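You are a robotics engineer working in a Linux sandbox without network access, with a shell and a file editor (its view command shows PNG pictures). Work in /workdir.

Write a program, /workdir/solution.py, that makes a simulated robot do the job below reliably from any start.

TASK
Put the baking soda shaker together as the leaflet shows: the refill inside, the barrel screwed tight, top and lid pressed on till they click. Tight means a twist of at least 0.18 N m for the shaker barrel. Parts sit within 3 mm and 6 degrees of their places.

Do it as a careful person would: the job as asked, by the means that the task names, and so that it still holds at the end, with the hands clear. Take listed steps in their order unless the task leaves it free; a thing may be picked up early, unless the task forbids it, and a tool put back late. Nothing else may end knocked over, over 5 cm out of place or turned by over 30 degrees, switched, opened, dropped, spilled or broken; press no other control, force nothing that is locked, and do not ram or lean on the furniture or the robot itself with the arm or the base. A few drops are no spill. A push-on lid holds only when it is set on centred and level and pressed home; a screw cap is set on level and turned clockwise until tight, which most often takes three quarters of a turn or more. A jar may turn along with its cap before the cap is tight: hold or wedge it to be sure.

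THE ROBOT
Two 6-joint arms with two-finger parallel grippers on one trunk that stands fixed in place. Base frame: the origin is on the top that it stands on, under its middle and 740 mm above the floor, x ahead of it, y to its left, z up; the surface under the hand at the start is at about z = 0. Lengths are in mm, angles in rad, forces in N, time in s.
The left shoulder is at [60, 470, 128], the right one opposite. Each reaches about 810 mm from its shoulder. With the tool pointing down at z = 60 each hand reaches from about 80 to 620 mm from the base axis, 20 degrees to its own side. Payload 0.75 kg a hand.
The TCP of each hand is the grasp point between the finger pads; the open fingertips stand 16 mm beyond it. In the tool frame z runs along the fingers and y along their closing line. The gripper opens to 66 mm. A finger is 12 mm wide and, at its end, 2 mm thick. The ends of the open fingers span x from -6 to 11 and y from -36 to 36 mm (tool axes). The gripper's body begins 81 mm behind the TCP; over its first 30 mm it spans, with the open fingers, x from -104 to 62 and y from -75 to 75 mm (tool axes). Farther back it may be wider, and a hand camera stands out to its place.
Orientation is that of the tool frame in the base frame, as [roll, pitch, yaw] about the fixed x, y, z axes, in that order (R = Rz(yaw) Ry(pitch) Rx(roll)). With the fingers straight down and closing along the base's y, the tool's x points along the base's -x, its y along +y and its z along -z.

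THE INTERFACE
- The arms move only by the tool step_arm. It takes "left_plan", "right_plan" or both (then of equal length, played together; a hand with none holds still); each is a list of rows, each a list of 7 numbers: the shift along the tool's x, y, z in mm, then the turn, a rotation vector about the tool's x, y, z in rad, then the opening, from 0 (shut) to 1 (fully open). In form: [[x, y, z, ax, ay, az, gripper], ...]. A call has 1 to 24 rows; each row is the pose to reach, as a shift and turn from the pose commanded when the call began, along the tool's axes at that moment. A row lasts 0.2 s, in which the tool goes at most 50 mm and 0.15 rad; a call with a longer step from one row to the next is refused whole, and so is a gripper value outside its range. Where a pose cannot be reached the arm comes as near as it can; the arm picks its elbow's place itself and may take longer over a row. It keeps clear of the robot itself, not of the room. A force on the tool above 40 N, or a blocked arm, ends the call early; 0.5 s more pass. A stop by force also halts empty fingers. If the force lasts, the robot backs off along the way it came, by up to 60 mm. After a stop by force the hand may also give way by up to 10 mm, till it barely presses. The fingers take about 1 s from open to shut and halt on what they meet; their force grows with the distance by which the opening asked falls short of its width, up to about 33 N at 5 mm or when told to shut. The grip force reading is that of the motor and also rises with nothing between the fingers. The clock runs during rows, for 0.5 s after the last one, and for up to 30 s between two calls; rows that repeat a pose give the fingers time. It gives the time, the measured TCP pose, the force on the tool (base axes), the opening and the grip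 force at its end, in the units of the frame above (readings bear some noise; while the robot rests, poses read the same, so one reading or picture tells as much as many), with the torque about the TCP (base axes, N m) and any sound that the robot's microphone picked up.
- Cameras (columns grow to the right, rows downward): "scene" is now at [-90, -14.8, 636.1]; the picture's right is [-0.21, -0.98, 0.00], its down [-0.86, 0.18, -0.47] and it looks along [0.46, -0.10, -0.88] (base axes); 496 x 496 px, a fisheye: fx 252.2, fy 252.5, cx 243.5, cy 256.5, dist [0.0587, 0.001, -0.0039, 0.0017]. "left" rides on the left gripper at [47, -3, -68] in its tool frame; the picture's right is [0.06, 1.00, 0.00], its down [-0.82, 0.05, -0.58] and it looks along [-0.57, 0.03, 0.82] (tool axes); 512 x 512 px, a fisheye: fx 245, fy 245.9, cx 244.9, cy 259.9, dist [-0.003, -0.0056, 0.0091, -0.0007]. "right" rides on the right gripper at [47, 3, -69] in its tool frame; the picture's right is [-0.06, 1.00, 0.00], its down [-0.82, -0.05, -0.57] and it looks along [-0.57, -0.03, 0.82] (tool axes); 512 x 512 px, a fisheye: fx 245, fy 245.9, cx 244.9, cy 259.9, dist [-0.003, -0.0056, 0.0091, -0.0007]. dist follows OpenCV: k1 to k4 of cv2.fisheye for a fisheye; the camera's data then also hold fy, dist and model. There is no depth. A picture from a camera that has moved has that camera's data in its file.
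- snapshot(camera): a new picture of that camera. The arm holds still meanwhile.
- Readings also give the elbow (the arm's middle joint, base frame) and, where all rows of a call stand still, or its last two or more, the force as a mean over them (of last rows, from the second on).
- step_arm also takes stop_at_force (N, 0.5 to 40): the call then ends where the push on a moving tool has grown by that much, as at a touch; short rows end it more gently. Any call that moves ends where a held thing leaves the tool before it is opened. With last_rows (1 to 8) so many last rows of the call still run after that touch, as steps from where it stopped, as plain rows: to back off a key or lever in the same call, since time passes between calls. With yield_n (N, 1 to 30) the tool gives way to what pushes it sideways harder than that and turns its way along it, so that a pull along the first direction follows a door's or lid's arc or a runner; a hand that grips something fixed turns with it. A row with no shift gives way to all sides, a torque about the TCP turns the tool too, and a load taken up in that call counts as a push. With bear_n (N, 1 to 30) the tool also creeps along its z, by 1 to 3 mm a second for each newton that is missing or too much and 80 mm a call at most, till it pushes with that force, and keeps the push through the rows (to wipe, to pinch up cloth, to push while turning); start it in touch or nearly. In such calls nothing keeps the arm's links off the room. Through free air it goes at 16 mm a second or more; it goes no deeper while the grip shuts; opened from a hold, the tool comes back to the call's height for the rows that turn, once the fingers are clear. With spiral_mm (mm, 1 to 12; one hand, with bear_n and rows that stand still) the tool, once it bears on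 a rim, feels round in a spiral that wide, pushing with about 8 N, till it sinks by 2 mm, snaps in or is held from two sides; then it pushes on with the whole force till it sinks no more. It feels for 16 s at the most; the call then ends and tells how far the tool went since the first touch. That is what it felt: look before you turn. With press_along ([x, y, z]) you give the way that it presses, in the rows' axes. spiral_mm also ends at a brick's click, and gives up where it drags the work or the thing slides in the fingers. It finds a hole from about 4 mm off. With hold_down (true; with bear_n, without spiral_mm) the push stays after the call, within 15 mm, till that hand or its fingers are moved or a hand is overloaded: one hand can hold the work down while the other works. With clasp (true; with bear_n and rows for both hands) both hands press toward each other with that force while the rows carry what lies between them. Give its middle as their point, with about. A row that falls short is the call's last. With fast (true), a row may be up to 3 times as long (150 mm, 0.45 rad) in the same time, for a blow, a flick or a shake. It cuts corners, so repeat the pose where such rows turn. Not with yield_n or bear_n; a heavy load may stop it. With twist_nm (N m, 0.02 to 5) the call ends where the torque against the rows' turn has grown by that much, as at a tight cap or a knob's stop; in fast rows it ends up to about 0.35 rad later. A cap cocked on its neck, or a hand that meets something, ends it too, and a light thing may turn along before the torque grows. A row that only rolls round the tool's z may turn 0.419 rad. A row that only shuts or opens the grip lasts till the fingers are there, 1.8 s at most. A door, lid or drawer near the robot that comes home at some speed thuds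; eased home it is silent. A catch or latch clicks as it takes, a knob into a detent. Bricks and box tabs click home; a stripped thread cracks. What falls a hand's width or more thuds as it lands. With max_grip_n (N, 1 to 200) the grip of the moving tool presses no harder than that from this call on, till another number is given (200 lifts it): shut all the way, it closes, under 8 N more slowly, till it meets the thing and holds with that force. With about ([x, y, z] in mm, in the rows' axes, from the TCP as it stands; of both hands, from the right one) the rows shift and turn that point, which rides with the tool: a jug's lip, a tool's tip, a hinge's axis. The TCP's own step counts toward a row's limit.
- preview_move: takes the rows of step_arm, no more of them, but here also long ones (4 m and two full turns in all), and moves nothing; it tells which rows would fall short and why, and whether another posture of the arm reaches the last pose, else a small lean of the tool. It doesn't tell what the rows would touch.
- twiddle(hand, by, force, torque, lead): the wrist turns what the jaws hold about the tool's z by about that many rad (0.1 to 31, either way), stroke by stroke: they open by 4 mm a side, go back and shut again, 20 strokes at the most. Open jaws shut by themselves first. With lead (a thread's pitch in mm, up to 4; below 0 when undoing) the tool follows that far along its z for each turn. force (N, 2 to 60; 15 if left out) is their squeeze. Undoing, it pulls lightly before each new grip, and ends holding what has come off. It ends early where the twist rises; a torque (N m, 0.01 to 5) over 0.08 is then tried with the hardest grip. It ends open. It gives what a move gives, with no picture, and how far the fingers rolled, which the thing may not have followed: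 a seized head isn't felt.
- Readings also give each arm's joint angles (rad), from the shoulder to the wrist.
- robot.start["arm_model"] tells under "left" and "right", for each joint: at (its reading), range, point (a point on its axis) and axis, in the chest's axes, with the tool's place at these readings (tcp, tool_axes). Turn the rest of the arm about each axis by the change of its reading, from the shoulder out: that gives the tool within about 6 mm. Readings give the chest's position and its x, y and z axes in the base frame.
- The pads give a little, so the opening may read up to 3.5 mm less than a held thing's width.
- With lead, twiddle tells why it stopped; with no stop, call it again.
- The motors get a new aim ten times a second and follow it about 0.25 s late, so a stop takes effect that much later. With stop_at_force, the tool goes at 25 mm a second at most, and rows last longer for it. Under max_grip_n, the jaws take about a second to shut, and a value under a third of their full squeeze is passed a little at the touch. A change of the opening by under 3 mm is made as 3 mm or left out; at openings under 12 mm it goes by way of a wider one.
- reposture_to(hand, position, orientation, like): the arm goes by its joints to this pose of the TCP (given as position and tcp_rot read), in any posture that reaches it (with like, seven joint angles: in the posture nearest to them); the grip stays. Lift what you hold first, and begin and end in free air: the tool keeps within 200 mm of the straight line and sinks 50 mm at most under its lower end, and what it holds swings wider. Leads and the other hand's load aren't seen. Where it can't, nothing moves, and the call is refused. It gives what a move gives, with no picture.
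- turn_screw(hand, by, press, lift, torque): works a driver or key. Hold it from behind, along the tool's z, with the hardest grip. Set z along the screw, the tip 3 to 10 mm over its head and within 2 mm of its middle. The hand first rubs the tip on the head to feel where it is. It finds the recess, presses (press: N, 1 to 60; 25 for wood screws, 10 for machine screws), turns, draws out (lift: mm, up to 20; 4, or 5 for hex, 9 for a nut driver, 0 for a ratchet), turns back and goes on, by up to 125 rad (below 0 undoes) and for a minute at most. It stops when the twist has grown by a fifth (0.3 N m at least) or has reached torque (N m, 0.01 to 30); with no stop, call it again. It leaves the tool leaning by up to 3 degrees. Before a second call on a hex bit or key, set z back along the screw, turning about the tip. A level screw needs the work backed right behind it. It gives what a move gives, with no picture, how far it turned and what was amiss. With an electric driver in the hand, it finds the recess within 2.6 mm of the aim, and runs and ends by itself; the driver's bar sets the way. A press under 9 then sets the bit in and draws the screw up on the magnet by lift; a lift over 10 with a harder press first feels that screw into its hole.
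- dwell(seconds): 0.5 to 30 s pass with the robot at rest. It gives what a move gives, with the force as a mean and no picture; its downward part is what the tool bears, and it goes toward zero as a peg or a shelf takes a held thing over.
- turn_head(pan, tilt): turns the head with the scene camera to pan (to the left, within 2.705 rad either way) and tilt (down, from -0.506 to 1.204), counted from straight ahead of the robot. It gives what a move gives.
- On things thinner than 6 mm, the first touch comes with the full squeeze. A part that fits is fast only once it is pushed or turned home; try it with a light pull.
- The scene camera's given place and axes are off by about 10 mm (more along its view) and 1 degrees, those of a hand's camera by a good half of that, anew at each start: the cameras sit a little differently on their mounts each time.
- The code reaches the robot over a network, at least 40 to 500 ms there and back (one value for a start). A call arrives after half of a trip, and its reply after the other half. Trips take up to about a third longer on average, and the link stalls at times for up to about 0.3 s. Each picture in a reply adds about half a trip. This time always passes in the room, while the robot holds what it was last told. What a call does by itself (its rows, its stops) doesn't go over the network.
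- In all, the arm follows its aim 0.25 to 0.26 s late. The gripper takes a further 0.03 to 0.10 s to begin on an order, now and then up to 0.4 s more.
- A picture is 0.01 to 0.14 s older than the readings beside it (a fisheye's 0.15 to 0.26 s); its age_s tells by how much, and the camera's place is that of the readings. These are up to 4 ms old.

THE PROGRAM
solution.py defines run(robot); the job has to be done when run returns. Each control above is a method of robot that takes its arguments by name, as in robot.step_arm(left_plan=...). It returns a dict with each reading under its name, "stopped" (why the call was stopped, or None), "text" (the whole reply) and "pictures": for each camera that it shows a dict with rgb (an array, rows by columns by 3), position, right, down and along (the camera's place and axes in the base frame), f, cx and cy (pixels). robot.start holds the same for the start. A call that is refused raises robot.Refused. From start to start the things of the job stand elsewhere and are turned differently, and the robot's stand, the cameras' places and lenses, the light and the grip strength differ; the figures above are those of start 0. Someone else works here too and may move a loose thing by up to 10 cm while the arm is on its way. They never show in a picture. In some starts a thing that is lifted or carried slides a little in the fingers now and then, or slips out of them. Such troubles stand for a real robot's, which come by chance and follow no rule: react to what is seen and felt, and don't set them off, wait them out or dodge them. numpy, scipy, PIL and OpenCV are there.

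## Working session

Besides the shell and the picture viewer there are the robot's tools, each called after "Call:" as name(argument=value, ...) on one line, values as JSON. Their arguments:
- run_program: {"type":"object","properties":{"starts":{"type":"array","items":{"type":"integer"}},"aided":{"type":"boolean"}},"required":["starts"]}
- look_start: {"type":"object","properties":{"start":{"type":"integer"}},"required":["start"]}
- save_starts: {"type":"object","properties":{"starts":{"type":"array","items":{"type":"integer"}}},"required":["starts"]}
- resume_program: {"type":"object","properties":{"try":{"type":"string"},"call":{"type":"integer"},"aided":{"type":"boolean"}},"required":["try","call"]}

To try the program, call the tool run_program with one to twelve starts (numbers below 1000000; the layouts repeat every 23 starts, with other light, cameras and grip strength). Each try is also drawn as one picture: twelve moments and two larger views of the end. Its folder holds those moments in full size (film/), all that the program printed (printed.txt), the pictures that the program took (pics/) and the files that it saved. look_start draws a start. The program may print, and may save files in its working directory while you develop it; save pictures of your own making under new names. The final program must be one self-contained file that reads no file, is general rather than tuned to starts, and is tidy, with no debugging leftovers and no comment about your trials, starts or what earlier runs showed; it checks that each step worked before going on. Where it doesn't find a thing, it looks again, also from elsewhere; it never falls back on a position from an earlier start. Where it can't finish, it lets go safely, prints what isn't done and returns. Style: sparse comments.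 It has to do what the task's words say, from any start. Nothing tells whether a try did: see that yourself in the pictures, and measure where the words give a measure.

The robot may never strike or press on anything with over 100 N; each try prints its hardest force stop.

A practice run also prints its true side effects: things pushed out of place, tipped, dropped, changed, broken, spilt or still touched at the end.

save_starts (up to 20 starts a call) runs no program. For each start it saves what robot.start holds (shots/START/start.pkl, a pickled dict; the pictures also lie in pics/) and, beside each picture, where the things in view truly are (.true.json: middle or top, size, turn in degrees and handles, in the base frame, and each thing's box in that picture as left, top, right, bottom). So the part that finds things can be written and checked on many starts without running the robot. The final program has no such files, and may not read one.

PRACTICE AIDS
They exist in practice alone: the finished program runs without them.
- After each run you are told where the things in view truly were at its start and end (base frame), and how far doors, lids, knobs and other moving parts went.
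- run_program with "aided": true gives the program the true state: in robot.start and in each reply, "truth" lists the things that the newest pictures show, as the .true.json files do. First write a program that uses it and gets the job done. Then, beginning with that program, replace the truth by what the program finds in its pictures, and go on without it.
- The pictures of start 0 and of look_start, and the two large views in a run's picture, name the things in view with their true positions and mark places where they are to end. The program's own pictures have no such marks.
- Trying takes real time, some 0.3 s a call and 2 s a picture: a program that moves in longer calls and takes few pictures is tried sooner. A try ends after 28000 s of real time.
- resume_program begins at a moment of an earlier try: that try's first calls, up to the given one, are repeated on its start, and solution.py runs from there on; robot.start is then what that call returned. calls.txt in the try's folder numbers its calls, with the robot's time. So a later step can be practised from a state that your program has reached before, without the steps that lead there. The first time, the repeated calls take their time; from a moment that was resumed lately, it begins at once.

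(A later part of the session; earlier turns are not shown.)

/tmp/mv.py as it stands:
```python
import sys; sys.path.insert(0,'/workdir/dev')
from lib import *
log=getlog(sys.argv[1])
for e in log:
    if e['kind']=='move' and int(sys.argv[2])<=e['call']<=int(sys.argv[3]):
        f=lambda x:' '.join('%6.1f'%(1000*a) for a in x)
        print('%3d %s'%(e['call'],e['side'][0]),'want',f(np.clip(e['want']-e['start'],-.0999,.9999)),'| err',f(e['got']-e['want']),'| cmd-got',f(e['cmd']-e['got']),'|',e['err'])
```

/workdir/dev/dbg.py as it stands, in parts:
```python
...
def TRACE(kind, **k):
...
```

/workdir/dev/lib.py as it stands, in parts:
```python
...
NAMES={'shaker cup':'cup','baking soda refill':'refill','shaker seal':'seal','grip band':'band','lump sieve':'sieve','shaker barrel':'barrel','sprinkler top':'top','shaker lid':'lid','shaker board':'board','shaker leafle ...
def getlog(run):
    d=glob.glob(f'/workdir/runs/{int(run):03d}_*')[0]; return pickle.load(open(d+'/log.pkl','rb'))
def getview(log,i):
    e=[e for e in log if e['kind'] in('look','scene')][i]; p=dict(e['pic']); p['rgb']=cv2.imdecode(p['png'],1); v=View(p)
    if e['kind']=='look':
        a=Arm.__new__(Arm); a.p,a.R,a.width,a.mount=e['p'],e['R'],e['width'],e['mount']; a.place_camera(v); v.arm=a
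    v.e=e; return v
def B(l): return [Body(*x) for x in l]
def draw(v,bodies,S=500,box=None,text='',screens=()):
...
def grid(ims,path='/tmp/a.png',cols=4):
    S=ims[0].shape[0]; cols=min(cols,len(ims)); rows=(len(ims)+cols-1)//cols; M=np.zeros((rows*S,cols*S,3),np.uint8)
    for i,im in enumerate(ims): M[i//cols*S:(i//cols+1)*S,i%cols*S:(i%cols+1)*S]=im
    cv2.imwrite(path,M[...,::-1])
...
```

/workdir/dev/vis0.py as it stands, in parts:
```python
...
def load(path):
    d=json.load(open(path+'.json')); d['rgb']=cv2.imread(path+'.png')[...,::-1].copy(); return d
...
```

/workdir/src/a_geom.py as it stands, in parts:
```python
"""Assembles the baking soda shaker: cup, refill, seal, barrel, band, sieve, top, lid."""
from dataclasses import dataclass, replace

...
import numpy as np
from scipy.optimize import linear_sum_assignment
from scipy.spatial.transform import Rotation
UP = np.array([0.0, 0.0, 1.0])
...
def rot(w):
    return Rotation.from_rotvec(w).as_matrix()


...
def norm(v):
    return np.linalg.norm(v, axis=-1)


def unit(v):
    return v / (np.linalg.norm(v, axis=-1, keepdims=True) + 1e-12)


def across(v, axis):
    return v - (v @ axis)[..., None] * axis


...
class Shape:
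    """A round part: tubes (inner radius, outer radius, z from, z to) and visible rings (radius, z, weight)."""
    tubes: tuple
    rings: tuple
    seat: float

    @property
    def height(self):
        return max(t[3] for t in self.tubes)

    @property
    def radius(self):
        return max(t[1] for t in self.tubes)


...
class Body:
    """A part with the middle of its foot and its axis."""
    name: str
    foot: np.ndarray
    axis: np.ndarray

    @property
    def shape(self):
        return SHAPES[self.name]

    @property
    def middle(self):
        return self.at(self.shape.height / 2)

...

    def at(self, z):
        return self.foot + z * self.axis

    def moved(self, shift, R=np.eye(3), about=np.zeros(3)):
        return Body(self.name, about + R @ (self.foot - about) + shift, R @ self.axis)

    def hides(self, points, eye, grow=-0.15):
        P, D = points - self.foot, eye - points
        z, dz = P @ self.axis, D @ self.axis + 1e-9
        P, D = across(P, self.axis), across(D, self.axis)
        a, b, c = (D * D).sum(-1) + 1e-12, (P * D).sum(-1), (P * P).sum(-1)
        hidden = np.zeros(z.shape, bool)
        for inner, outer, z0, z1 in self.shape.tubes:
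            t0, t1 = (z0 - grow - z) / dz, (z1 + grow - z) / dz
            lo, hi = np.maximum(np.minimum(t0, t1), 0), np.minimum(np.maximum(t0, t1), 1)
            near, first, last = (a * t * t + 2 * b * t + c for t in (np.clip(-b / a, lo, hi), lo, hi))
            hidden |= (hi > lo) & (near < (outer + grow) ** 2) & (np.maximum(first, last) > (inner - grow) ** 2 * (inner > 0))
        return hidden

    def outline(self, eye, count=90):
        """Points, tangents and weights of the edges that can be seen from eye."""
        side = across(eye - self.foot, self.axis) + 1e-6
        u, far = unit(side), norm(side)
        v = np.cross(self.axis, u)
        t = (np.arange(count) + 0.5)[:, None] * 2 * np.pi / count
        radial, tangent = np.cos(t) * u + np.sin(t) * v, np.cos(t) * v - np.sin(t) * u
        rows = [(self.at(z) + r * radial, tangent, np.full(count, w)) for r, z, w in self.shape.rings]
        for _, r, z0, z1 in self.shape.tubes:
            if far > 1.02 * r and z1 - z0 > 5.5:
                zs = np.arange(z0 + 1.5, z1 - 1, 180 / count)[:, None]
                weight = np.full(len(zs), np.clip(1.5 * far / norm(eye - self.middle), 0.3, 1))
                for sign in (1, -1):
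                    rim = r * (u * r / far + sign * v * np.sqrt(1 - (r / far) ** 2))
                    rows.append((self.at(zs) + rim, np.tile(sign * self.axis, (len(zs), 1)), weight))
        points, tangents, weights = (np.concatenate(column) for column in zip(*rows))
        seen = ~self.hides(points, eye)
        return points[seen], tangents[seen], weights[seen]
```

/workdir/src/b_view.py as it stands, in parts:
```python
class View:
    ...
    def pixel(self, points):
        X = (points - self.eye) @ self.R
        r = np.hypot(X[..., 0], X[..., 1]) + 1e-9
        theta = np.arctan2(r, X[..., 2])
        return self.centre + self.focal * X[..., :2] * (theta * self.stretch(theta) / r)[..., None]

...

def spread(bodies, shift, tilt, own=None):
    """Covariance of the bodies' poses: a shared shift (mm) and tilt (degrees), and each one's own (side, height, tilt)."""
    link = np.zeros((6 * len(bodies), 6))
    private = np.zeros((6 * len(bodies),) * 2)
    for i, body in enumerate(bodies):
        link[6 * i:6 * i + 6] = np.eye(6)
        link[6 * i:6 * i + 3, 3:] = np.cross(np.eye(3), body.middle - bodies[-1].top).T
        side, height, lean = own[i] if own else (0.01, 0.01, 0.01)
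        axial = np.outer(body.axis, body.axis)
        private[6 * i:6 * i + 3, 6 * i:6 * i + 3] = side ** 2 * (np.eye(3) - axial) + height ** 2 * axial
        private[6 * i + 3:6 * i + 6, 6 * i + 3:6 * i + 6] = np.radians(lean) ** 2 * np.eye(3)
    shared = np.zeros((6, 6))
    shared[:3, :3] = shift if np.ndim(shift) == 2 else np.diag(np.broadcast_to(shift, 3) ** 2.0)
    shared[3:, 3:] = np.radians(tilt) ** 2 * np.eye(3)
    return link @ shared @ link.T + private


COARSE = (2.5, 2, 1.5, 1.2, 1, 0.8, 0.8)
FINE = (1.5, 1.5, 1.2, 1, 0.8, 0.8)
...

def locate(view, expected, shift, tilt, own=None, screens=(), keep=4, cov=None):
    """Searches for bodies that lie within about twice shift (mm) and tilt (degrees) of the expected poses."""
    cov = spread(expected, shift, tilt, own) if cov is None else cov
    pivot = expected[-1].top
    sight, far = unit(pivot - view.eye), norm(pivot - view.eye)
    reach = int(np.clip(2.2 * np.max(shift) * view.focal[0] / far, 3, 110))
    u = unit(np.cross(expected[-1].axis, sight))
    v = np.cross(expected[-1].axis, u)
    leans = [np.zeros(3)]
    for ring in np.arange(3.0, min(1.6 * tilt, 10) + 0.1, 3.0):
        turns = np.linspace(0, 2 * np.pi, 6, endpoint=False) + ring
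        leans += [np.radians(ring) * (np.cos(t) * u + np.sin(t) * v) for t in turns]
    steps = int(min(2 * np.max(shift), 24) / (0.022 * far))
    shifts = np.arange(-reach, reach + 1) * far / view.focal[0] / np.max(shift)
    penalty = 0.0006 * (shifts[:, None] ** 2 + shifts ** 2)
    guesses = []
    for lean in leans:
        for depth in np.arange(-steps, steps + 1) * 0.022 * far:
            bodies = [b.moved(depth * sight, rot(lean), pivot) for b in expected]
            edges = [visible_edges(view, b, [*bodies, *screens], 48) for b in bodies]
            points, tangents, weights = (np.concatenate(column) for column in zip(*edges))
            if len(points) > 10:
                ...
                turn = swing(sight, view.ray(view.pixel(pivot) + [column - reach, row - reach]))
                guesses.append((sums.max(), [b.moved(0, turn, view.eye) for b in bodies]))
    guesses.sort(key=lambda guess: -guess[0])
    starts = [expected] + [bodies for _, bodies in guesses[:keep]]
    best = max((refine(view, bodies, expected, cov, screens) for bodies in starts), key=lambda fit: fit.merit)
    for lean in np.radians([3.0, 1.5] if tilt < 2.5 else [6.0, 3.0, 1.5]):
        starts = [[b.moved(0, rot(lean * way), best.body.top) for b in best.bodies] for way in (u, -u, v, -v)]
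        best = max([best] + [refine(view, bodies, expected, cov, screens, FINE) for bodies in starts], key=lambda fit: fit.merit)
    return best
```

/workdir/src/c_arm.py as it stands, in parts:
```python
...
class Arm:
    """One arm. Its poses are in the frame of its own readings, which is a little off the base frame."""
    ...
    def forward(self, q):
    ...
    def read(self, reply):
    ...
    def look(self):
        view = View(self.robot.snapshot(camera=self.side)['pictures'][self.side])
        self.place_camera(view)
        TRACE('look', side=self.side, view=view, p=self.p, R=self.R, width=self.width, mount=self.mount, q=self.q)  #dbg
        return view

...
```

View /tmp/a.png

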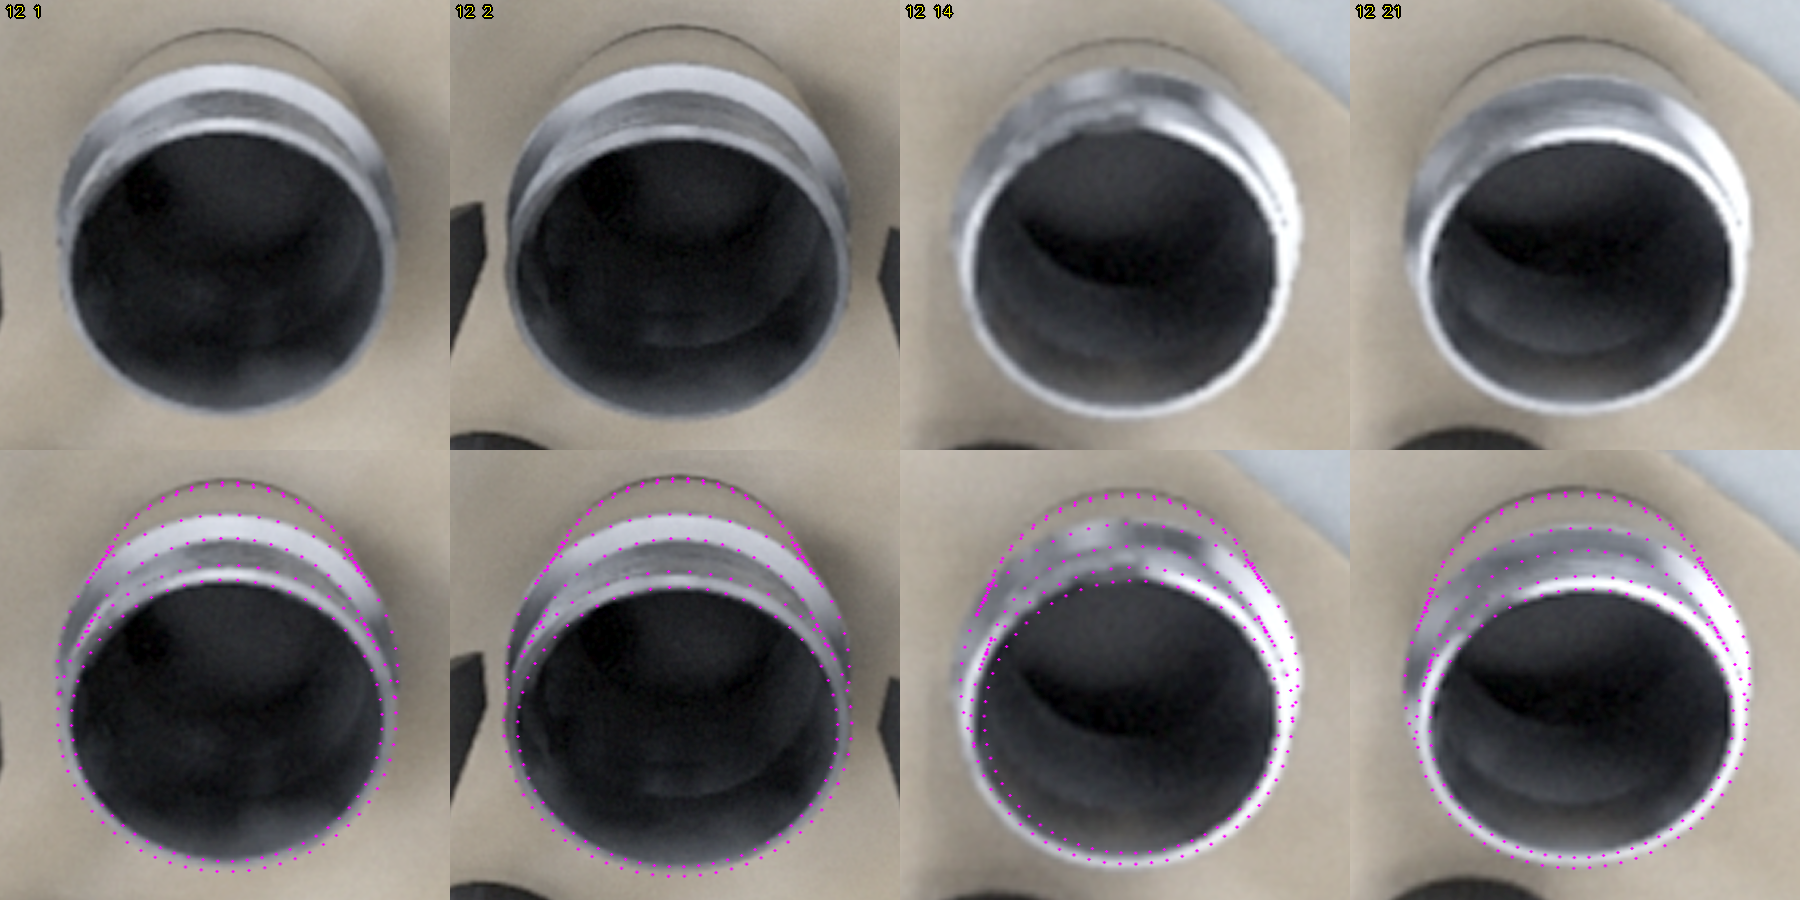

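```bash
cd /workdir && cat > dev/offs.py <<'E'
import sys; sys.path.insert(0,'/workdir/dev')
from lib import *
from scipy.optimize import least_squares
class Rb: pass
def mkarm(start,side):
    r=Rb(); r.start=pickle.load(open(f'/workdir/shots/{start}/start.pkl','rb')); r.start.setdefault('text',''); return Arm(r,side)
def obs(run,side):
    log=getlog(run); truth={}; O=[]; look=None; lastq=None; way=np.zeros(6)
    for e in log:
        if e['kind']=='call':
            for t in e['reply'].get('truth') or []: truth[NAMES[t['name']]]=t
        if e['kind']=='move' and e['side']==side: way=np.where(abs(e['got']-e['start'])>0.003,np.sign(e['got']-e['start']),way)
        if e['kind']=='look': look=e
        if e['kind']=='fit' and look['side']==side and e['matches'][0]>0.55:
            b=B(e['bodies'])[0]; t=truth[b.name]
            if t['tilt']>0 or t['foot_top_z'][0]>10: continue
            O.append(dict(run=run,i=e['index'],name=b.name,q=look['q'],mid=look['R'].T@(b.top-look['p']),axis=look['R'].T@b.axis,c=np.array(t['centre'])+UP*b.shape.height/2,way=way.copy()))
    return O
if __name__=='__main__':
    arm=mkarm(19,'left'); O=obs(11,'left')+obs(12,'left')+obs(13,'left'); print(len(O))
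    def res(x,show=False):
        r=[]
        for o in O:
            q=o['q']; p,R,J=arm.forward(q)
            g=J[2]/400
            p,R,_=arm.forward(q+x[:6]+x[6:12]*g+x[12:18]*o['way'])
            R=R@rot([x[18],x[19],0]); p=p+R@x[20:23]
            d=p+R@o['mid']-o['c']; a=np.degrees((R@o['axis'])[:2])
            if show: print(o['run'],o['i'],o['name'],d,a,o['way'])
            r+=[*d,*(a/1.5)]
        return np.r_[r,x/S]
    for S in ([.05]*6+[1e-6]*17,[.05]*6+[1e-6]*12+[.02]*2+[1]*3,[.05]*6+[.03]*6+[1e-6]*6+[.02]*2+[1]*3,[.05]*6+[.03]*6+[.01]*6+[.02]*2+[1]*3):
        S=np.array(S); s=least_squares(res,np.zeros(23),loss='soft_l1',x_scale=S); r=res(s.x)[:-23].reshape(-1,5)
        print('mrad',1000*s.x[:20],s.x[20:]); print('  rms',np.sqrt((r**2).mean(0)).round(2).tolist(),'med',np.median(abs(r),0).round(2).tolist())
    res(s.x,True)
E
python3 dev/offs.py
```

```text
68
mrad [  2.5 -21.3  24.4  46.3 -39.  107.2  -0.   -0.   -0.   -0.   -0.    0.    0.   -0.   -0.   -0.   -0.    0.    0.    0. ] [ 0.  0. -0.]
  rms [1.28, 2.54, 2.42, 0.56, 0.59] med [0.91, 1.45, 1.74, 0.33, 0.42]
mrad [ -1.3  -9.2  20.2  46.3 -40.2  42.9   0.   -0.    0.   -0.    0.    0.   -0.   -0.   -0.    0.    0.    0.    5.6   1.9] [ 2.7 -0.8 -4. ]
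  rms [0.62, 1.31, 1.53, 0.56, 0.64] med [0.4, 0.92, 0.68, 0.38, 0.38]
mrad [  0.4 -43.1  45.1  41.9 -35.4  55.7  -0.  -21.9  37.9 -43.4   1.    0.   -0.   -0.    0.    0.   -0.    0.    8.3   7.4] [ 2.4 -0.8  0.4]
  rms [0.58, 1.12, 1.36, 0.49, 0.52] med [0.33, 0.63, 0.62, 0.31, 0.37]
mrad [  0.6 -42.6  44.3  42.  -35.3  55.    0.  -21.5  37.  -49.9   1.5  -0.   -0.5  -0.2   0.    0.   -0.5   2.4   8.    7.3] [ 2.4 -0.8  0.4]
  rms [0.54, 1.12, 1.35, 0.49, 0.52] med [0.26, 0.65, 0.55, 0.32, 0.36]
11 0 cup [-0.2  1.3  1.2] [-0.7  0.7] [ 1.  1.  1.  0. -1. -1.]
11 1 cup [-0.5  1.   1.2] [-0.3  0.7] [ 1.  1.  1. -1. -1.  1.]
11 2 cup [-0.   1.   1.6] [-0.3  0.4] [ 1.  1.  1.  1. -1. -1.]
11 4 cup [-0.4  1.3  0.5] [-0.4  0.7] [ 1. -1. -1.  1.  1. -1.]
11 5 refill [ 0.3 -0.3 -2. ] [ 0.5 -1.4] [-1.  1.  1.  1. -1. -1.]
11 6 refill [ 0.1 -0.1 -1. ] [ 0.7 -1.3] [ 1.  1.  1. -1. -1.  1.]
11 7 refill [0.2 0.5 0.5] [ 0.8 -1. ] [ 1.  1.  1. -1. -1.  1.]
11 8 refill [-0.   0.2 -0.3] [ 0.8 -1. ] [ 1.  1.  1. -1. -1.  1.]
11 10 cup [-0.1  0.5 -0.1] [-0.3  0. ] [ 1. -1.  1. -1. -1.  1.]
11 12 cup [ 1.1  0.3 -1.2] [0.4 0.1] [ 1.  1.  1. -1. -1.  1.]
11 13 cup [ 0.1 -0.1 -0.2] [0.3 0.1] [-1.  1. -1.  1.  1. -1.]
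11 14 cup [ 0.7  0.2 -0.5] [0.1 0.2] [ 1.  1. -1.  1.  1.  1.]
11 15 cup [ 0.9 -0.1  0.1] [0.3 0.4] [ 1.  1. -1.  1.  1.  1.]
11 16 cup [ 0.   0.1 -0.1] [ 0.1 -0. ] [-1.  1.  1.  1. -1. -1.]
11 17 cup [ 0.1  0.3 -0.3] [0.1 0.5] [-1.  1.  1.  1. -1. -1.]
11 23 cup [ 0.3 -0.4  0.9] [-0.4  0.4] [-1. -1. -1.  1.  1.  1.]
11 24 seal [ 0.7 -1.6  0.3] [-0.5 -1.2] [-1.  1.  1.  1. -1. -1.]
11 25 seal [ 0.1 -1.3  0.4] [-0.4 -0.5] [ 1.  1.  1. -1. -1.  1.]
11 26 seal [-0.2 -2.   0.3] [-0.2 -0.3] [-1.  1.  1.  1. -1. -1.]
12 0 cup [-0.2  1.2  1.2] [-0.7  0.8] [ 1.  1.  1.  1. -1.  0.]
12 1 cup [-0.5  0.9  1.3] [-0.5  0.5] [ 1.  1.  1. -1. -1.  1.]
12 2 cup [-0.4  1.   1.7] [-0.4  0.4] [ 1.  1.  1. -1. -1.  1.]
12 3 cup [-0.1  0.9  1.3] [-0.3  0.4] [ 1.  1.  1. -1. -1.  1.]
12 5 cup [-0.4  1.   0.2] [-0.1  0.6] [-1. -1. -1.  1.  1.  1.]
12 6 refill [ 0.8 -0.4 -1.8] [ 0.7 -1.5] [ 1.  1.  1. -1. -1.  1.]
12 7 refill [-0.1 -0.2 -1. ] [ 0.6 -1.4] [ 1.  1.  1. -1. -1.  1.]
12 8 refill [0.2 0.7 0.1] [ 0.8 -0.9] [ 1.  1.  1. -1. -1. -1.]
12 9 refill [-0.1  0.2 -0.4] [ 0.8 -1.1] [ 1.  1.  1.  1. -1.  1.]
12 11 cup [ 0.3 -0.5  0.2] [ 0.1 -0. ] [ 1.  1.  1.  1. -1.  1.]
12 17 cup [ 0.6  1.1 -5.2] [-0.8  0.1] [ 1.  1. -1. -1.  1. -1.]
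12 18 cup [ 0.1  0.5 -4.6] [-0.7 -0.2] [ 1.  1. -1. -1.  1. -1.]
12 19 cup [ 0.1  0.1 -2.3] [-0.7 -1. ] [ 1.  1. -1. -1.  1. -1.]
12 20 cup [-0.  -0.6 -0.1] [-0.7 -1.4] [ 1.  1. -1. -1.  1. -1.]
12 21 cup [-0.2  0.  -0.5] [-0.8 -1.8] [ 1. -1.  1. -1. -1.  1.]
13 1 cup [0.7 1.8 0.8] [-0.6  0.8] [-1.  1.  1.  1. -1. -1.]
13 2 cup [0.6 1.8 1.3] [0.2 0.8] [-1.  1.  1. -1. -1.  1.]
13 3 cup [0.3 1.9 1.3] [-0.1  0.6] [-1.  1.  1. -1. -1.  1.]
13 5 cup [-0.6  1.7  0.3] [-0.4  0.7] [ 1. -1. -1.  1.  1. -1.]
13 6 refill [ 0.2 -0.4 -2.3] [ 0.5 -1.3] [-1.  1.  1.  1. -1. -1.]
13 7 refill [ 0.2  0.1 -1.3] [ 0.  -0.6] [ 1.  1.  1. -1. -1.  1.]
13 8 refill [ 0.1 -0.5 -1. ] [-0.9 -1.3] [-1.  1.  1. -1. -1. -1.]
13 9 refill [ 0.1 -0.1 -0.8] [ 0.9 -1.4] [ 1.  1.  1. -1. -1.  1.]
13 10 refill [ 0.6 -0.5 -1.7] [ 0.5 -1.3] [ 1.  1.  1. -1. -1. -1.]
13 11 refill [ 1.5 -0.9 -3.2] [1.3 0.3] [ 1.  1.  1. -1. -1.  1.]
13 12 refill [ 1.4 -1.1 -2.1] [1.4 0.1] [-1.  1.  1. -1. -1. -1.]
13 13 refill [ 1.4 -0.8 -2. ] [1.4 0.3] [-1.  1.  1.  1. -1.  1.]
13 15 cup [-0.8  0.5 -0.1] [-0.1  0.1] [ 1. -1.  1. -1. -1.  1.]
13 18 cup [ 0.4  0.2 -0.8] [-1.4  0. ] [ 1. -1.  1.  1. -1. -1.]
13 19 cup [0.2 0.  0.4] [-1.5 -0.1] [ 1.  1. -1.  1.  1. -1.]
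13 20 cup [ 0.2 -0.1  1.5] [-1.7 -0.3] [ 1.  1. -1. -1.  1. -1.]
13 21 cup [ 0.1 -0.2  1.6] [-1.6 -0.9] [ 1.  1.  1. -1. -1.  1.]
13 27 cup [-0.2 -0.9  1.1] [-1.3 -1.4] [ 1.  1. -1.  1.  1. -1.]
13 28 seal [ 0.6 -1.4  0.3] [-1.  -0.9] [ 1.  1.  1. -1. -1.  1.]
13 29 seal [ 0.2 -1.6  0.7] [-0.2 -0.6] [ 1.  1.  1. -1. -1.  1.]
13 30 seal [-0.3 -1.7  0.4] [-0.3 -0.5] [ 1.  1.  1.  1. -1. -1.]
13 32 seal [ 0.3 -0.7  0.2] [-0.6 -1.2] [ 1.  1.  1.  1. -1. -1.]
13 33 seal [-0.2 -0.9  0.1] [-0.2 -0.5] [ 1.  1.  1. -1. -1.  1.]
13 34 seal [-0.4 -1.   0.3] [-0.3 -0.2] [ 1.  1.  1. -1. -1. -1.]
13 36 seal [-0.7 -3.5  0.3] [ 0.5 -0.4] [ 1.  1.  1.  1. -1.  1.]
13 37 seal [-1.3 -3.2  0.6] [ 0.9 -0.4] [ 1.  1.  1. -1. -1.  1.]
13 38 seal [-1.3 -3.2  0.9] [ 0.4 -0.2] [-1.  1.  1.  1. -1. -1.]
13 40 cup [-0.4 -0.3 -0.3] [-0.5  0.3] [ 1. -1. -1.  1.  1.  1.]
13 49 cup [ 0.3 -1.2  0.2] [-0.  -0.7] [-1. -1. -1.  1.  1.  1.]
13 50 barrel [ 0.6 -0.9  0. ] [ 0.1 -0.3] [-1.  1.  1. -1. -1. -1.]
13 51 barrel [ 0.3 -0.5 -0.3] [ 0.5 -0.4] [ 1.  1.  1. -1. -1.  1.]
13 52 barrel [-0.3 -0.8  0.1] [ 0.3 -0.5] [-1.  1.  1. -1. -1. -1.]
13 53 barrel [-0.  -0.  -0.4] [ 0.5 -0.2] [ 1.  1. -1. -1. -1.  1.]
13 55 cup [ 0.2 -0.5  0.1] [-1.7 -1.3] [ 1.  1. -1.  1. -1.  1.]
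```

```bash
cd /workdir && cat > dev/z.py <<'E'
import sys; sys.path.insert(0,'/workdir/dev')
from lib import *
ims=[]
for a in sys.argv[1:]:
    run,i,*n=a.split(':'); i=int(i)
    log=getlog(run); v=getview(log,i)
    e=[e for e in log if e['kind']=='fit' and e['index']==i and (not n or e['bodies'][0][0]==n[0])][-1]
    b=B(e['bodies'])
    P=np.concatenate([v.pixel(x.outline(v.eye)[0]) for x in b]); mid=(P.min(0)+P.max(0))/2; h=int((P.max(0)-P.min(0)).max()/2+10); box=(int(mid[0])-h,int(mid[1])-h,2*h)
    ims.append((draw(v,[],400,box,a),draw(v,b,400,box,' '.join('%.2f'%m for m in e['matches']))))
grid([a for a,b in ims]+[b for a,b in ims],cols=len(ims))
E
python3 dev/z.py 13:50 13:53 13:54 13:8 13:95
```

```text
(no output)
```

View /tmp/a.png

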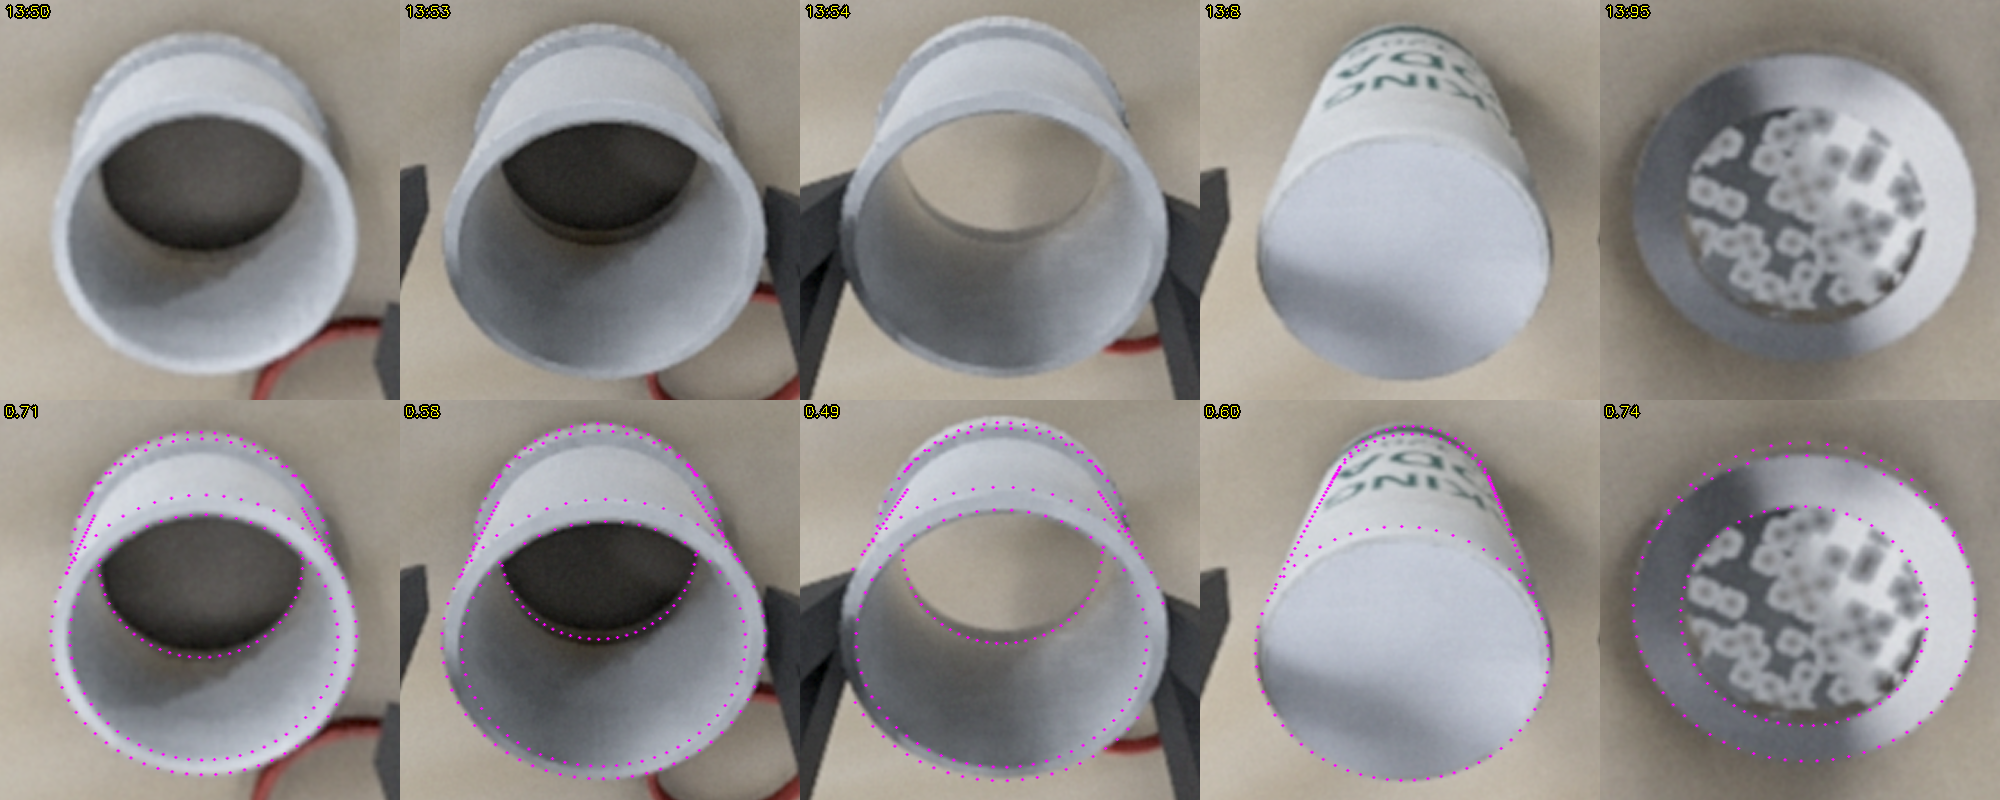

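```bash
cd /workdir && cat > /tmp/k.py <<'E'
import sys; sys.path.insert(0,'/workdir/dev')
from offs import *
arm=mkarm(19,'left'); print('limits',arm.limits.round(2).tolist()); print(arm.axes.round(2).tolist()); print(arm.pivots)
X=[];Y=[];G=[]
for run in (11,12,13):
    log=getlog(run); rep=None; bad=False
    for e in log:
        if e['kind']=='call' and 'left_ft_force' in e['reply']:
            rep=e['reply']
            if e['name']=='reposture_to': bad=False
            if e['args'].get('bear_n') or rep['stopped']: bad=True
        if e['kind']=='move' and e['side']=='left' and not bad and e['call']<240:
            J=arm.forward(e['got'])[2]
            tau=J[:3].T@np.array(rep['left_ft_force'])/1000+J[3:].T@np.array(rep['left_ft_torque'])
            X.append(e['cmd']-e['got']); Y.append(tau); G.append(J[2]/1000)
X=np.array(X);Y=np.array(Y);G=np.array(G); print(len(X))
np.set_printoptions(precision=4)
for j in range(6):
    A=np.c_[Y[:,j],np.ones(len(X)),G[:,j]] if j in(1,2) else np.c_[Y[:,j],np.ones(len(X))]
    c=np.linalg.lstsq(A,1000*X[:,j],rcond=None)[0]; print(j,'mrad/Nm',c,'res',np.std(A@c-1000*X[:,j]),'tau range',np.percentile(Y[:,j],[0,10,90,100]))
E
python3 /tmp/k.py; grep -v "hardest press" runs/013_start19/printed.txt | cut -c1-220 | awk '/^\[203/{f=1} f' | grep -v "find\|stack" | head -16
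```

```text
limits [[-3.05, 3.05], [-1.82, 1.22], [0.03, 3.11], [-3.05, 3.05], [-1.83, 2.2], [-3.05, 3.05]]
[[0.0, 0.0, -1.0], [0.76, 0.65, 0.0], [0.76, 0.65, 0.0], [-0.63, 0.74, -0.25], [0.76, 0.65, -0.0], [0.01, -0.01, 1.0]]
[[ 59.9 470.   80. ]
 [ 59.9 470.  128. ]
 [110.3 410.9 423.9]
 [235.9 263.6 474.3]
 [298.7 190.  499.5]
 [297.7 191.  394.8]]
175
0 mrad/Nm [-2.6866 -0.671 ] res 3.4795685903603317 tau range [-0.5881 -0.2648  0.3016  0.9068]
1 mrad/Nm [-3.5923  1.2658 32.1224] res 9.947972395501036 tau range [-14.0418  -1.2899   1.9723   3.0429]
2 mrad/Nm [-2.6172 11.5436 71.066 ] res 7.481251227926001 tau range [-8.4791 -2.6646  3.298   4.9364]
3 mrad/Nm [-14.4411   0.2295] res 3.4894243318071636 tau range [-0.3833 -0.1768  0.1807  0.5272]
4 mrad/Nm [ 0.8316 -0.0781] res 6.451105462517183 tau range [-3.7432 -1.5434  2.3027  3.1212]
5 mrad/Nm [ 9.2167 -0.3973] res 4.920585002277777 tau range [-0.1153 -0.049   0.0467  0.094 ]
[203 248s v60]   goal 3 level -2.28 off [ 4.6  0.7 -0. ] F [-2.5  2.3  9.2] true [ 1.  2. 54.]
[205 250s v61]   goal 3 level -1.26 off [0.4 0.8 0. ] F [  3.1 -15.3   1.3] true [-1.  0. 54.]
[207 252s v62]   goal -6.26 level -3.19 off [0.1 0.8 0. ] F [  2.3 -12.8  10.1] true [-1.  1. 54.]
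[209 254s v63]   goal -10.2 level -0.88 F [  2.  -12.9  10.7] w 51.1 true [-2.  1. 54.]
[211 256s v64]   goal -10.2 level -0.7 F [-4.7 13.8 16.7] w 50.8 true [ 0. -1. 54.]
[213 258s v64]   screw 0 [204.1 -18.2 111.3] [3.4 7.9] q 1.24 F [-0.9  1.9 14.5] T [-0.81, -0.14, -0.02] true [194. -22.  92.] 2 -11.0 [194. -21.  39.] 2 52.0
[215 261s v64]   screw 1 [202.8 -17.1 108.8] [3.2 8.1] q 0.04 F [ 1.6 -8.6 18.4] T [-0.05, 0.21, 0.05] true [194. -20.  91.] 0 -81.0 [194. -20.  38.] 0 52.0
[217 263s v64]   screw 2 [203.4 -17.1 107.6] [3.9 8.5] q -1.16 F [-0.4  0.7 15.9] T [-0.51, -0.35, 0.01] true [197. -20.  91.] 2 -150.0 [195. -19.  39.] 2 49.0
[219 265s v64]   screw 3 [203.6 -16.9 107.5] [3.5 8.4] q -2.36 F [ 1.4 -6.8 18.8] T [-0.47, -0.05, 0.03] true [197. -22.  91.] 4 142.0 [197. -18.  40.] 4 42.0
[221 270s v64]   back [204.3 -11.1  90.4]
[226 275s v65]   screw 0 [206.4 -16.4  89.9] [3.4 8.8] q 1.24 F [  3.7 -14.6  13.7] T [-0.46, -0.05, 0.05] true [197. -20.  90.] 2 73.0 [197. -18.  39.] 2 35.0
[228 278s v65]   screw 1 [204.  -14.1  88.2] [3.1 8.8] q 0.04 F [ 0.9 -5.5 16.1] T [-0.14, 0.18, 0.05] true [197. -17.  89.] 0 3.0 [197. -17.  38.] 0 34.0
[230 280s v65]   screw 2 [208.6 -13.9  89.8] [3.9 8.4] q -1.15 F [-0.8  2.1 14. ] T [-0.64, -0.42, -0.02] true [204. -19.  90.] 5 -66.0 [200. -16.  40.] 5 30.0
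[232 282s v65]   screw 3 [205.7 -15.5  90.5] [3.6 8.1] q -2.36 F [-0.2 -0.5 14.7] T [-0.79, 0.07, 0.0] true [198. -23.  91.] 8 -134.0 [199. -17.  41.] 8 24.0
[234 287s v65]   back [207.  -11.1  90.2]
[239 292s v66]   screw 0 [205.4 -14.   90.5] [3.4 8.5] q 1.24 F [-0.2 -1.1 16.8] T [-0.46, -0.11, 0.0] true [199. -18.  90.] 3 76.0 [199. -15.  39.] 3 30.0
```

```bash
cd /workdir && python3 /tmp/mv.py 13 194 211; cat > /tmp/k2.py <<'E'
import sys; sys.path.insert(0,'/workdir/dev')
from offs import *
log=getlog(13)
for e in log:
    if e['kind']=='call' and e['call'] in (210,212,214,220): print(e['call'],e['args'] if 0 else '',{k:v for k,v in e['reply'].items() if k not in('truth',) and not k.startswith(('right','chest','head'))})
E
python3 /tmp/k2.py; sed -n 210,222p runs/013_start19/calls.txt | cut -c1-250
```

```text
194 l want   93.0  184.8  -99.9  -44.3  134.8   86.1 | err   -2.1    1.8    2.6    0.5   -0.1   -2.9 | cmd-got    0.4   -3.1  -21.3   -3.0    7.0    1.6 | [ 0.7  0.9 -1.7]
196 l want   -6.0   14.8   79.1   -2.0  -76.2    1.5 | err    0.9  -28.3  -14.5   -2.1   -5.8    1.9 | cmd-got   -6.2   26.2    9.3   -0.6    4.5   -1.9 | [ 1.7 -6.7 18.3]
198 l want   -7.8   38.9   -5.4   14.4   18.1   -5.0 | err   -1.3  -24.7  -19.6    0.9    3.7   -8.2 | cmd-got   -4.4   35.1    3.7    4.6    4.8   -0.1 | [ 1.8 -5.3 18. ]
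200 l want    0.0   28.1   13.5    0.2    1.1    1.5 | err    3.8  -28.6    5.5    0.5   -0.6    7.5 | cmd-got   -6.7   49.9    0.9    1.9    7.5   -6.0 | [-1.9 -0.9 12.8]
202 l want  -19.1   32.8  -15.3   27.0   13.1  -17.0 | err    2.4   10.4    3.2   -2.2   -8.0   -7.3 | cmd-got   -8.9   16.3  -12.2    7.1   15.2    0.4 | [-0.5 -0.7 -6.3]
204 l want   15.1  -14.4    8.5  -42.1    6.2   14.3 | err   -1.7   10.6   -0.6    6.3    3.1   -1.8 | cmd-got   -0.9  -31.3    3.7   -7.9    7.5    2.0 | [-1.   1.1 -5.2]
206 l want    0.0  -13.5   39.4   -4.6  -38.7    4.1 | err    1.0   -6.0   -4.6    2.1    8.0   -2.1 | cmd-got   -5.5  -19.4    8.0   -6.5   -6.3    3.0 | [-1.1  0.1  4.4]
208 l want    0.0  -12.4   44.2   -4.8  -45.4    2.8 | err    0.5   -6.0  -13.4    4.2   18.1   -1.3 | cmd-got   -4.9  -19.2   16.8   -8.5  -16.4    2.3 | [-1.3  0.   7. ]
210 l want    0.0   49.1  -51.5   -5.0   44.4   -1.8 | err   -2.1   -7.4  -16.7    0.6   11.1   -4.6 | cmd-got   -2.3   26.7    6.5   -4.9   -1.8    1.4 | [ 1.4 -1.9  8.5]
210  {'stopped': None, 'time_s': 255.8, 'left_position': [201.9, -15.2, 112.9], 'left_tcp_rot': [3.129, 0.152, -2.032], 'left_ft_force': [-4.7, 13.8, 16.7], 'left_ft_torque': [-0.65, 0.05, -0.01], 'left_width': 50.8, 'left_grip_force': 31.7, 'left_joint angles': [1.321, 0.654, 0.0, 0.981, -0.089, 1.627, 2.431], 'left_elbow': [116.9, 246.9, 329.9], "left joints allow a turn about the tool's z of": [5.411, -0.524]}
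212  {'stopped': None, 'time_s': 258.4, 'left_position': [204.1, -18.2, 111.3], 'left_tcp_rot': [2.999, 0.049, 3.058], 'left_ft_force': [-0.9, 1.9, 14.5], 'left_ft_torque': [-0.81, -0.14, -0.02], 'left_width': 51.1, 'left_grip_force': 33.4, 'left_joint angles': [1.319, 0.67, 0.0, 0.96, -0.093, 1.632, 1.239], 'left_elbow': [118.0, 244.1, 326.0], "left joints allow a turn about the tool's z of": [4.189, -1.745]}
214  {'stopped': None, 'time_s': 260.8, 'left_position': [202.8, -17.1, 108.8], 'left_tcp_rot': [3.046, -0.12, 1.867], 'left_ft_force': [1.6, -8.6, 18.4], 'left_ft_torque': [-0.05, 0.21, 0.05], 'left_width': 51.5, 'left_grip_force': 33.3, 'left_joint angles': [1.321, 0.67, 0.0, 0.969, -0.091, 1.628, 0.042], 'left_elbow': [118.0, 244.1, 326.0], "left joints allow a turn about the tool's z of": [2.967, -2.967]}
220  {'stopped': None, 'time_s': 266.9, 'left_position': [205.0, -12.3, 93.4], 'left_tcp_rot': [-2.958, 0.051, -0.537], 'left_ft_force': [0.7, -1.0, 4.3], 'left_mean force': [0.19, -0.86, 6.41], 'left_ft_torque': [0.1, -0.1, 0.0], 'left_width': 66.0, 'left_grip_force': 0.0, 'left_joint angles': [1.316, 0.693, 0.0, 0.983, -0.096, 1.63, -2.367], 'left_elbow': [120.1, 239.9, 321.2], "left joints allow a turn about the tool's z of": [0.698, -5.411]}
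210 255.8 s step_arm
211 256.0 s snapshot
212 258.4 s step_arm
213 258.7 s snapshot
214 260.8 s step_arm
215 261.0 s snapshot
216 263.1 s step_arm
217 263.3 s snapshot
218 265.4 s step_arm
219 265.6 s snapshot
220 266.9 s step_arm
221 270.0 s step_arm
222 270.3 s snapshot
```

```bash
cd /workdir && python3 - <<'E'
s=open('src/a_geom.py').read()
s=s.replace('from dataclasses import dataclass, replace','from dataclasses import dataclass, field, replace')
s=s.replace('from scipy.optimize import linear_sum_assignment','from scipy.optimize import least_squares, linear_sum_assignment')
s=s.replace('''    """A part with the middle of its foot and its axis."""
    name: str
    foot: np.ndarray
    axis: np.ndarray
''','''    """A part with the middle of its foot, its axis and, for a squeezed ring, the share of its width that is lost."""
    name: str
    foot: np.ndarray
    axis: np.ndarray
    squeeze: np.ndarray = field(default_factory=lambda: np.zeros(3))
''')
s=s.replace('''    def at(self, z):''','''    @property
    def warp(self):
        return np.eye(3) - np.outer(self.squeeze, unit(self.squeeze))

    def at(self, z):''')
s=s.replace("R @ self.axis)\n","R @ self.axis, R @ self.squeeze)\n")
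s=s.replace("""        P, D = points - self.foot, eye - points
""","""        unwarp = np.linalg.inv(self.warp)
        P, D = (points - self.foot) @ unwarp, (eye - points) @ unwarp
""")
s=s.replace("side = across(eye - self.foot, self.axis) + 1e-6","side = across(np.linalg.solve(self.warp, eye - self.foot), self.axis) + 1e-6")
s=s.replace("""        seen = ~self.hides(points, eye)
""","""        points, tangents = self.foot + (points - self.foot) @ self.warp, tangents @ self.warp
        seen = ~self.hides(points, eye)
""")
s+='''
    def distance(self, points):
        P = points - self.middle
        side = norm(across(P, self.axis)) - self.shape.radius
        height = abs(P @ self.axis) - self.shape.height / 2
        return np.hypot(np.maximum(side, 0), np.maximum(height, 0)) + np.minimum(np.maximum(side, height), 0)

    def hull(self):
        u = unit(np.cross(self.axis, [0.6, 0.7, 0.3]))
        t = np.arange(12)[:, None] * np.pi / 6
        ring = self.shape.radius * (np.cos(t) * u + np.sin(t) * np.cross(self.axis, u))
        return np.concatenate([ring + self.foot, ring + self.middle, ring + self.top])
'''
open('src/a_geom.py','w').write(s)

s=open('src/b_view.py').read()
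a=s.index('def spread('); b=s.index('COARSE =')
s=s[:a]+'''def spread(bodies, shift, tilt, own=None, R=np.eye(3), pivot=None):
    """Covariance of the bodies' poses: a shared shift (mm) and tilt (degrees) along R, and each one's own (side, height, tilt)."""
    pivot = bodies[-1].top if pivot is None else pivot
    link = np.zeros((6 * len(bodies), 6))
    private = np.zeros((6 * len(bodies),) * 2)
    for i, body in enumerate(bodies):
        link[6 * i:6 * i + 6] = np.eye(6)
        link[6 * i:6 * i + 3, 3:] = np.cross(np.eye(3), body.middle - pivot).T
        side, height, lean = own[i] if own else (0.01, 0.01, 0.01)
        axial = np.outer(body.axis, body.axis)
        private[6 * i:6 * i + 3, 6 * i:6 * i + 3] = side ** 2 * (np.eye(3) - axial) + height ** 2 * axial
        private[6 * i + 3:6 * i + 6, 6 * i + 3:6 * i + 6] = np.radians(lean) ** 2 * np.eye(3)
    root = link @ np.kron(np.eye(2), R) * np.r_[np.broadcast_to(shift, 3), np.radians(np.broadcast_to(tilt, 3))]
    return root @ root.T + private


'''+s[b:]
s=s.replace('''def locate(view, expected, shift, tilt, own=None, screens=(), keep=4, cov=None):''','''def locate(view, expected, shift, tilt, screens=(), keep=4, **priors):''')
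s=s.replace('''    cov = spread(expected, shift, tilt, own) if cov is None else cov
''','''    cov = spread(expected, shift, tilt, **priors)
    shift, tilt = np.max(shift), np.max(tilt)
''').replace('np.max(shift) *','shift *').replace('2 * np.max(shift), 24','2 * shift, 24').replace('/ np.max(shift)','/ shift')
s=s.replace('''    return best
''','''    TRACE('fit', view=view, bodies=best.bodies, matches=best.matches, expected=expected, screens=list(screens), shift=shift, tilt=tilt, cov=cov)  #dbg
    return best
''')
open('src/b_view.py','w').write(s)
E
grep -n "shift" src/b_view.py | sed -n 1,30p; tail -c 200 src/b_view.py
```

```text
89:        """Mean contrast across an outline for each shift of it by up to reach pixels."""
116:def spread(bodies, shift, tilt, own=None, R=np.eye(3), pivot=None):
117:    """Covariance of the bodies' poses: a shared shift (mm) and tilt (degrees) along R, and each one's own (side, height, tilt)."""
128:    root = link @ np.kron(np.eye(2), R) * np.r_[np.broadcast_to(shift, 3), np.radians(np.broadcast_to(tilt, 3))]
185:def locate(view, expected, shift, tilt, screens=(), keep=4, **priors):
186:    """Searches for bodies that lie within about twice shift (mm) and tilt (degrees) of the expected poses."""
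187:    cov = spread(expected, shift, tilt, **priors)
188:    shift, tilt = np.max(shift), np.max(tilt)
191:    reach = int(np.clip(2.2 * shift * view.focal[0] / far, 3, 110))
198:    steps = int(min(2 * shift, 24) / (0.022 * far))
199:    shifts = np.arange(-reach, reach + 1) * far / view.focal[0] / shift
200:    penalty = 0.0006 * (shifts[:, None] ** 2 + shifts ** 2)
218:    TRACE('fit', view=view, bodies=best.bodies, matches=best.matches, expected=expected, screens=list(screens), shift=shift, tilt=tilt, cov=cov)  #dbg
rts], key=lambda fit: fit.merit)
    TRACE('fit', view=view, bodies=best.bodies, matches=best.matches, expected=expected, screens=list(screens), shift=shift, tilt=tilt, cov=cov)  #dbg
    return best
```

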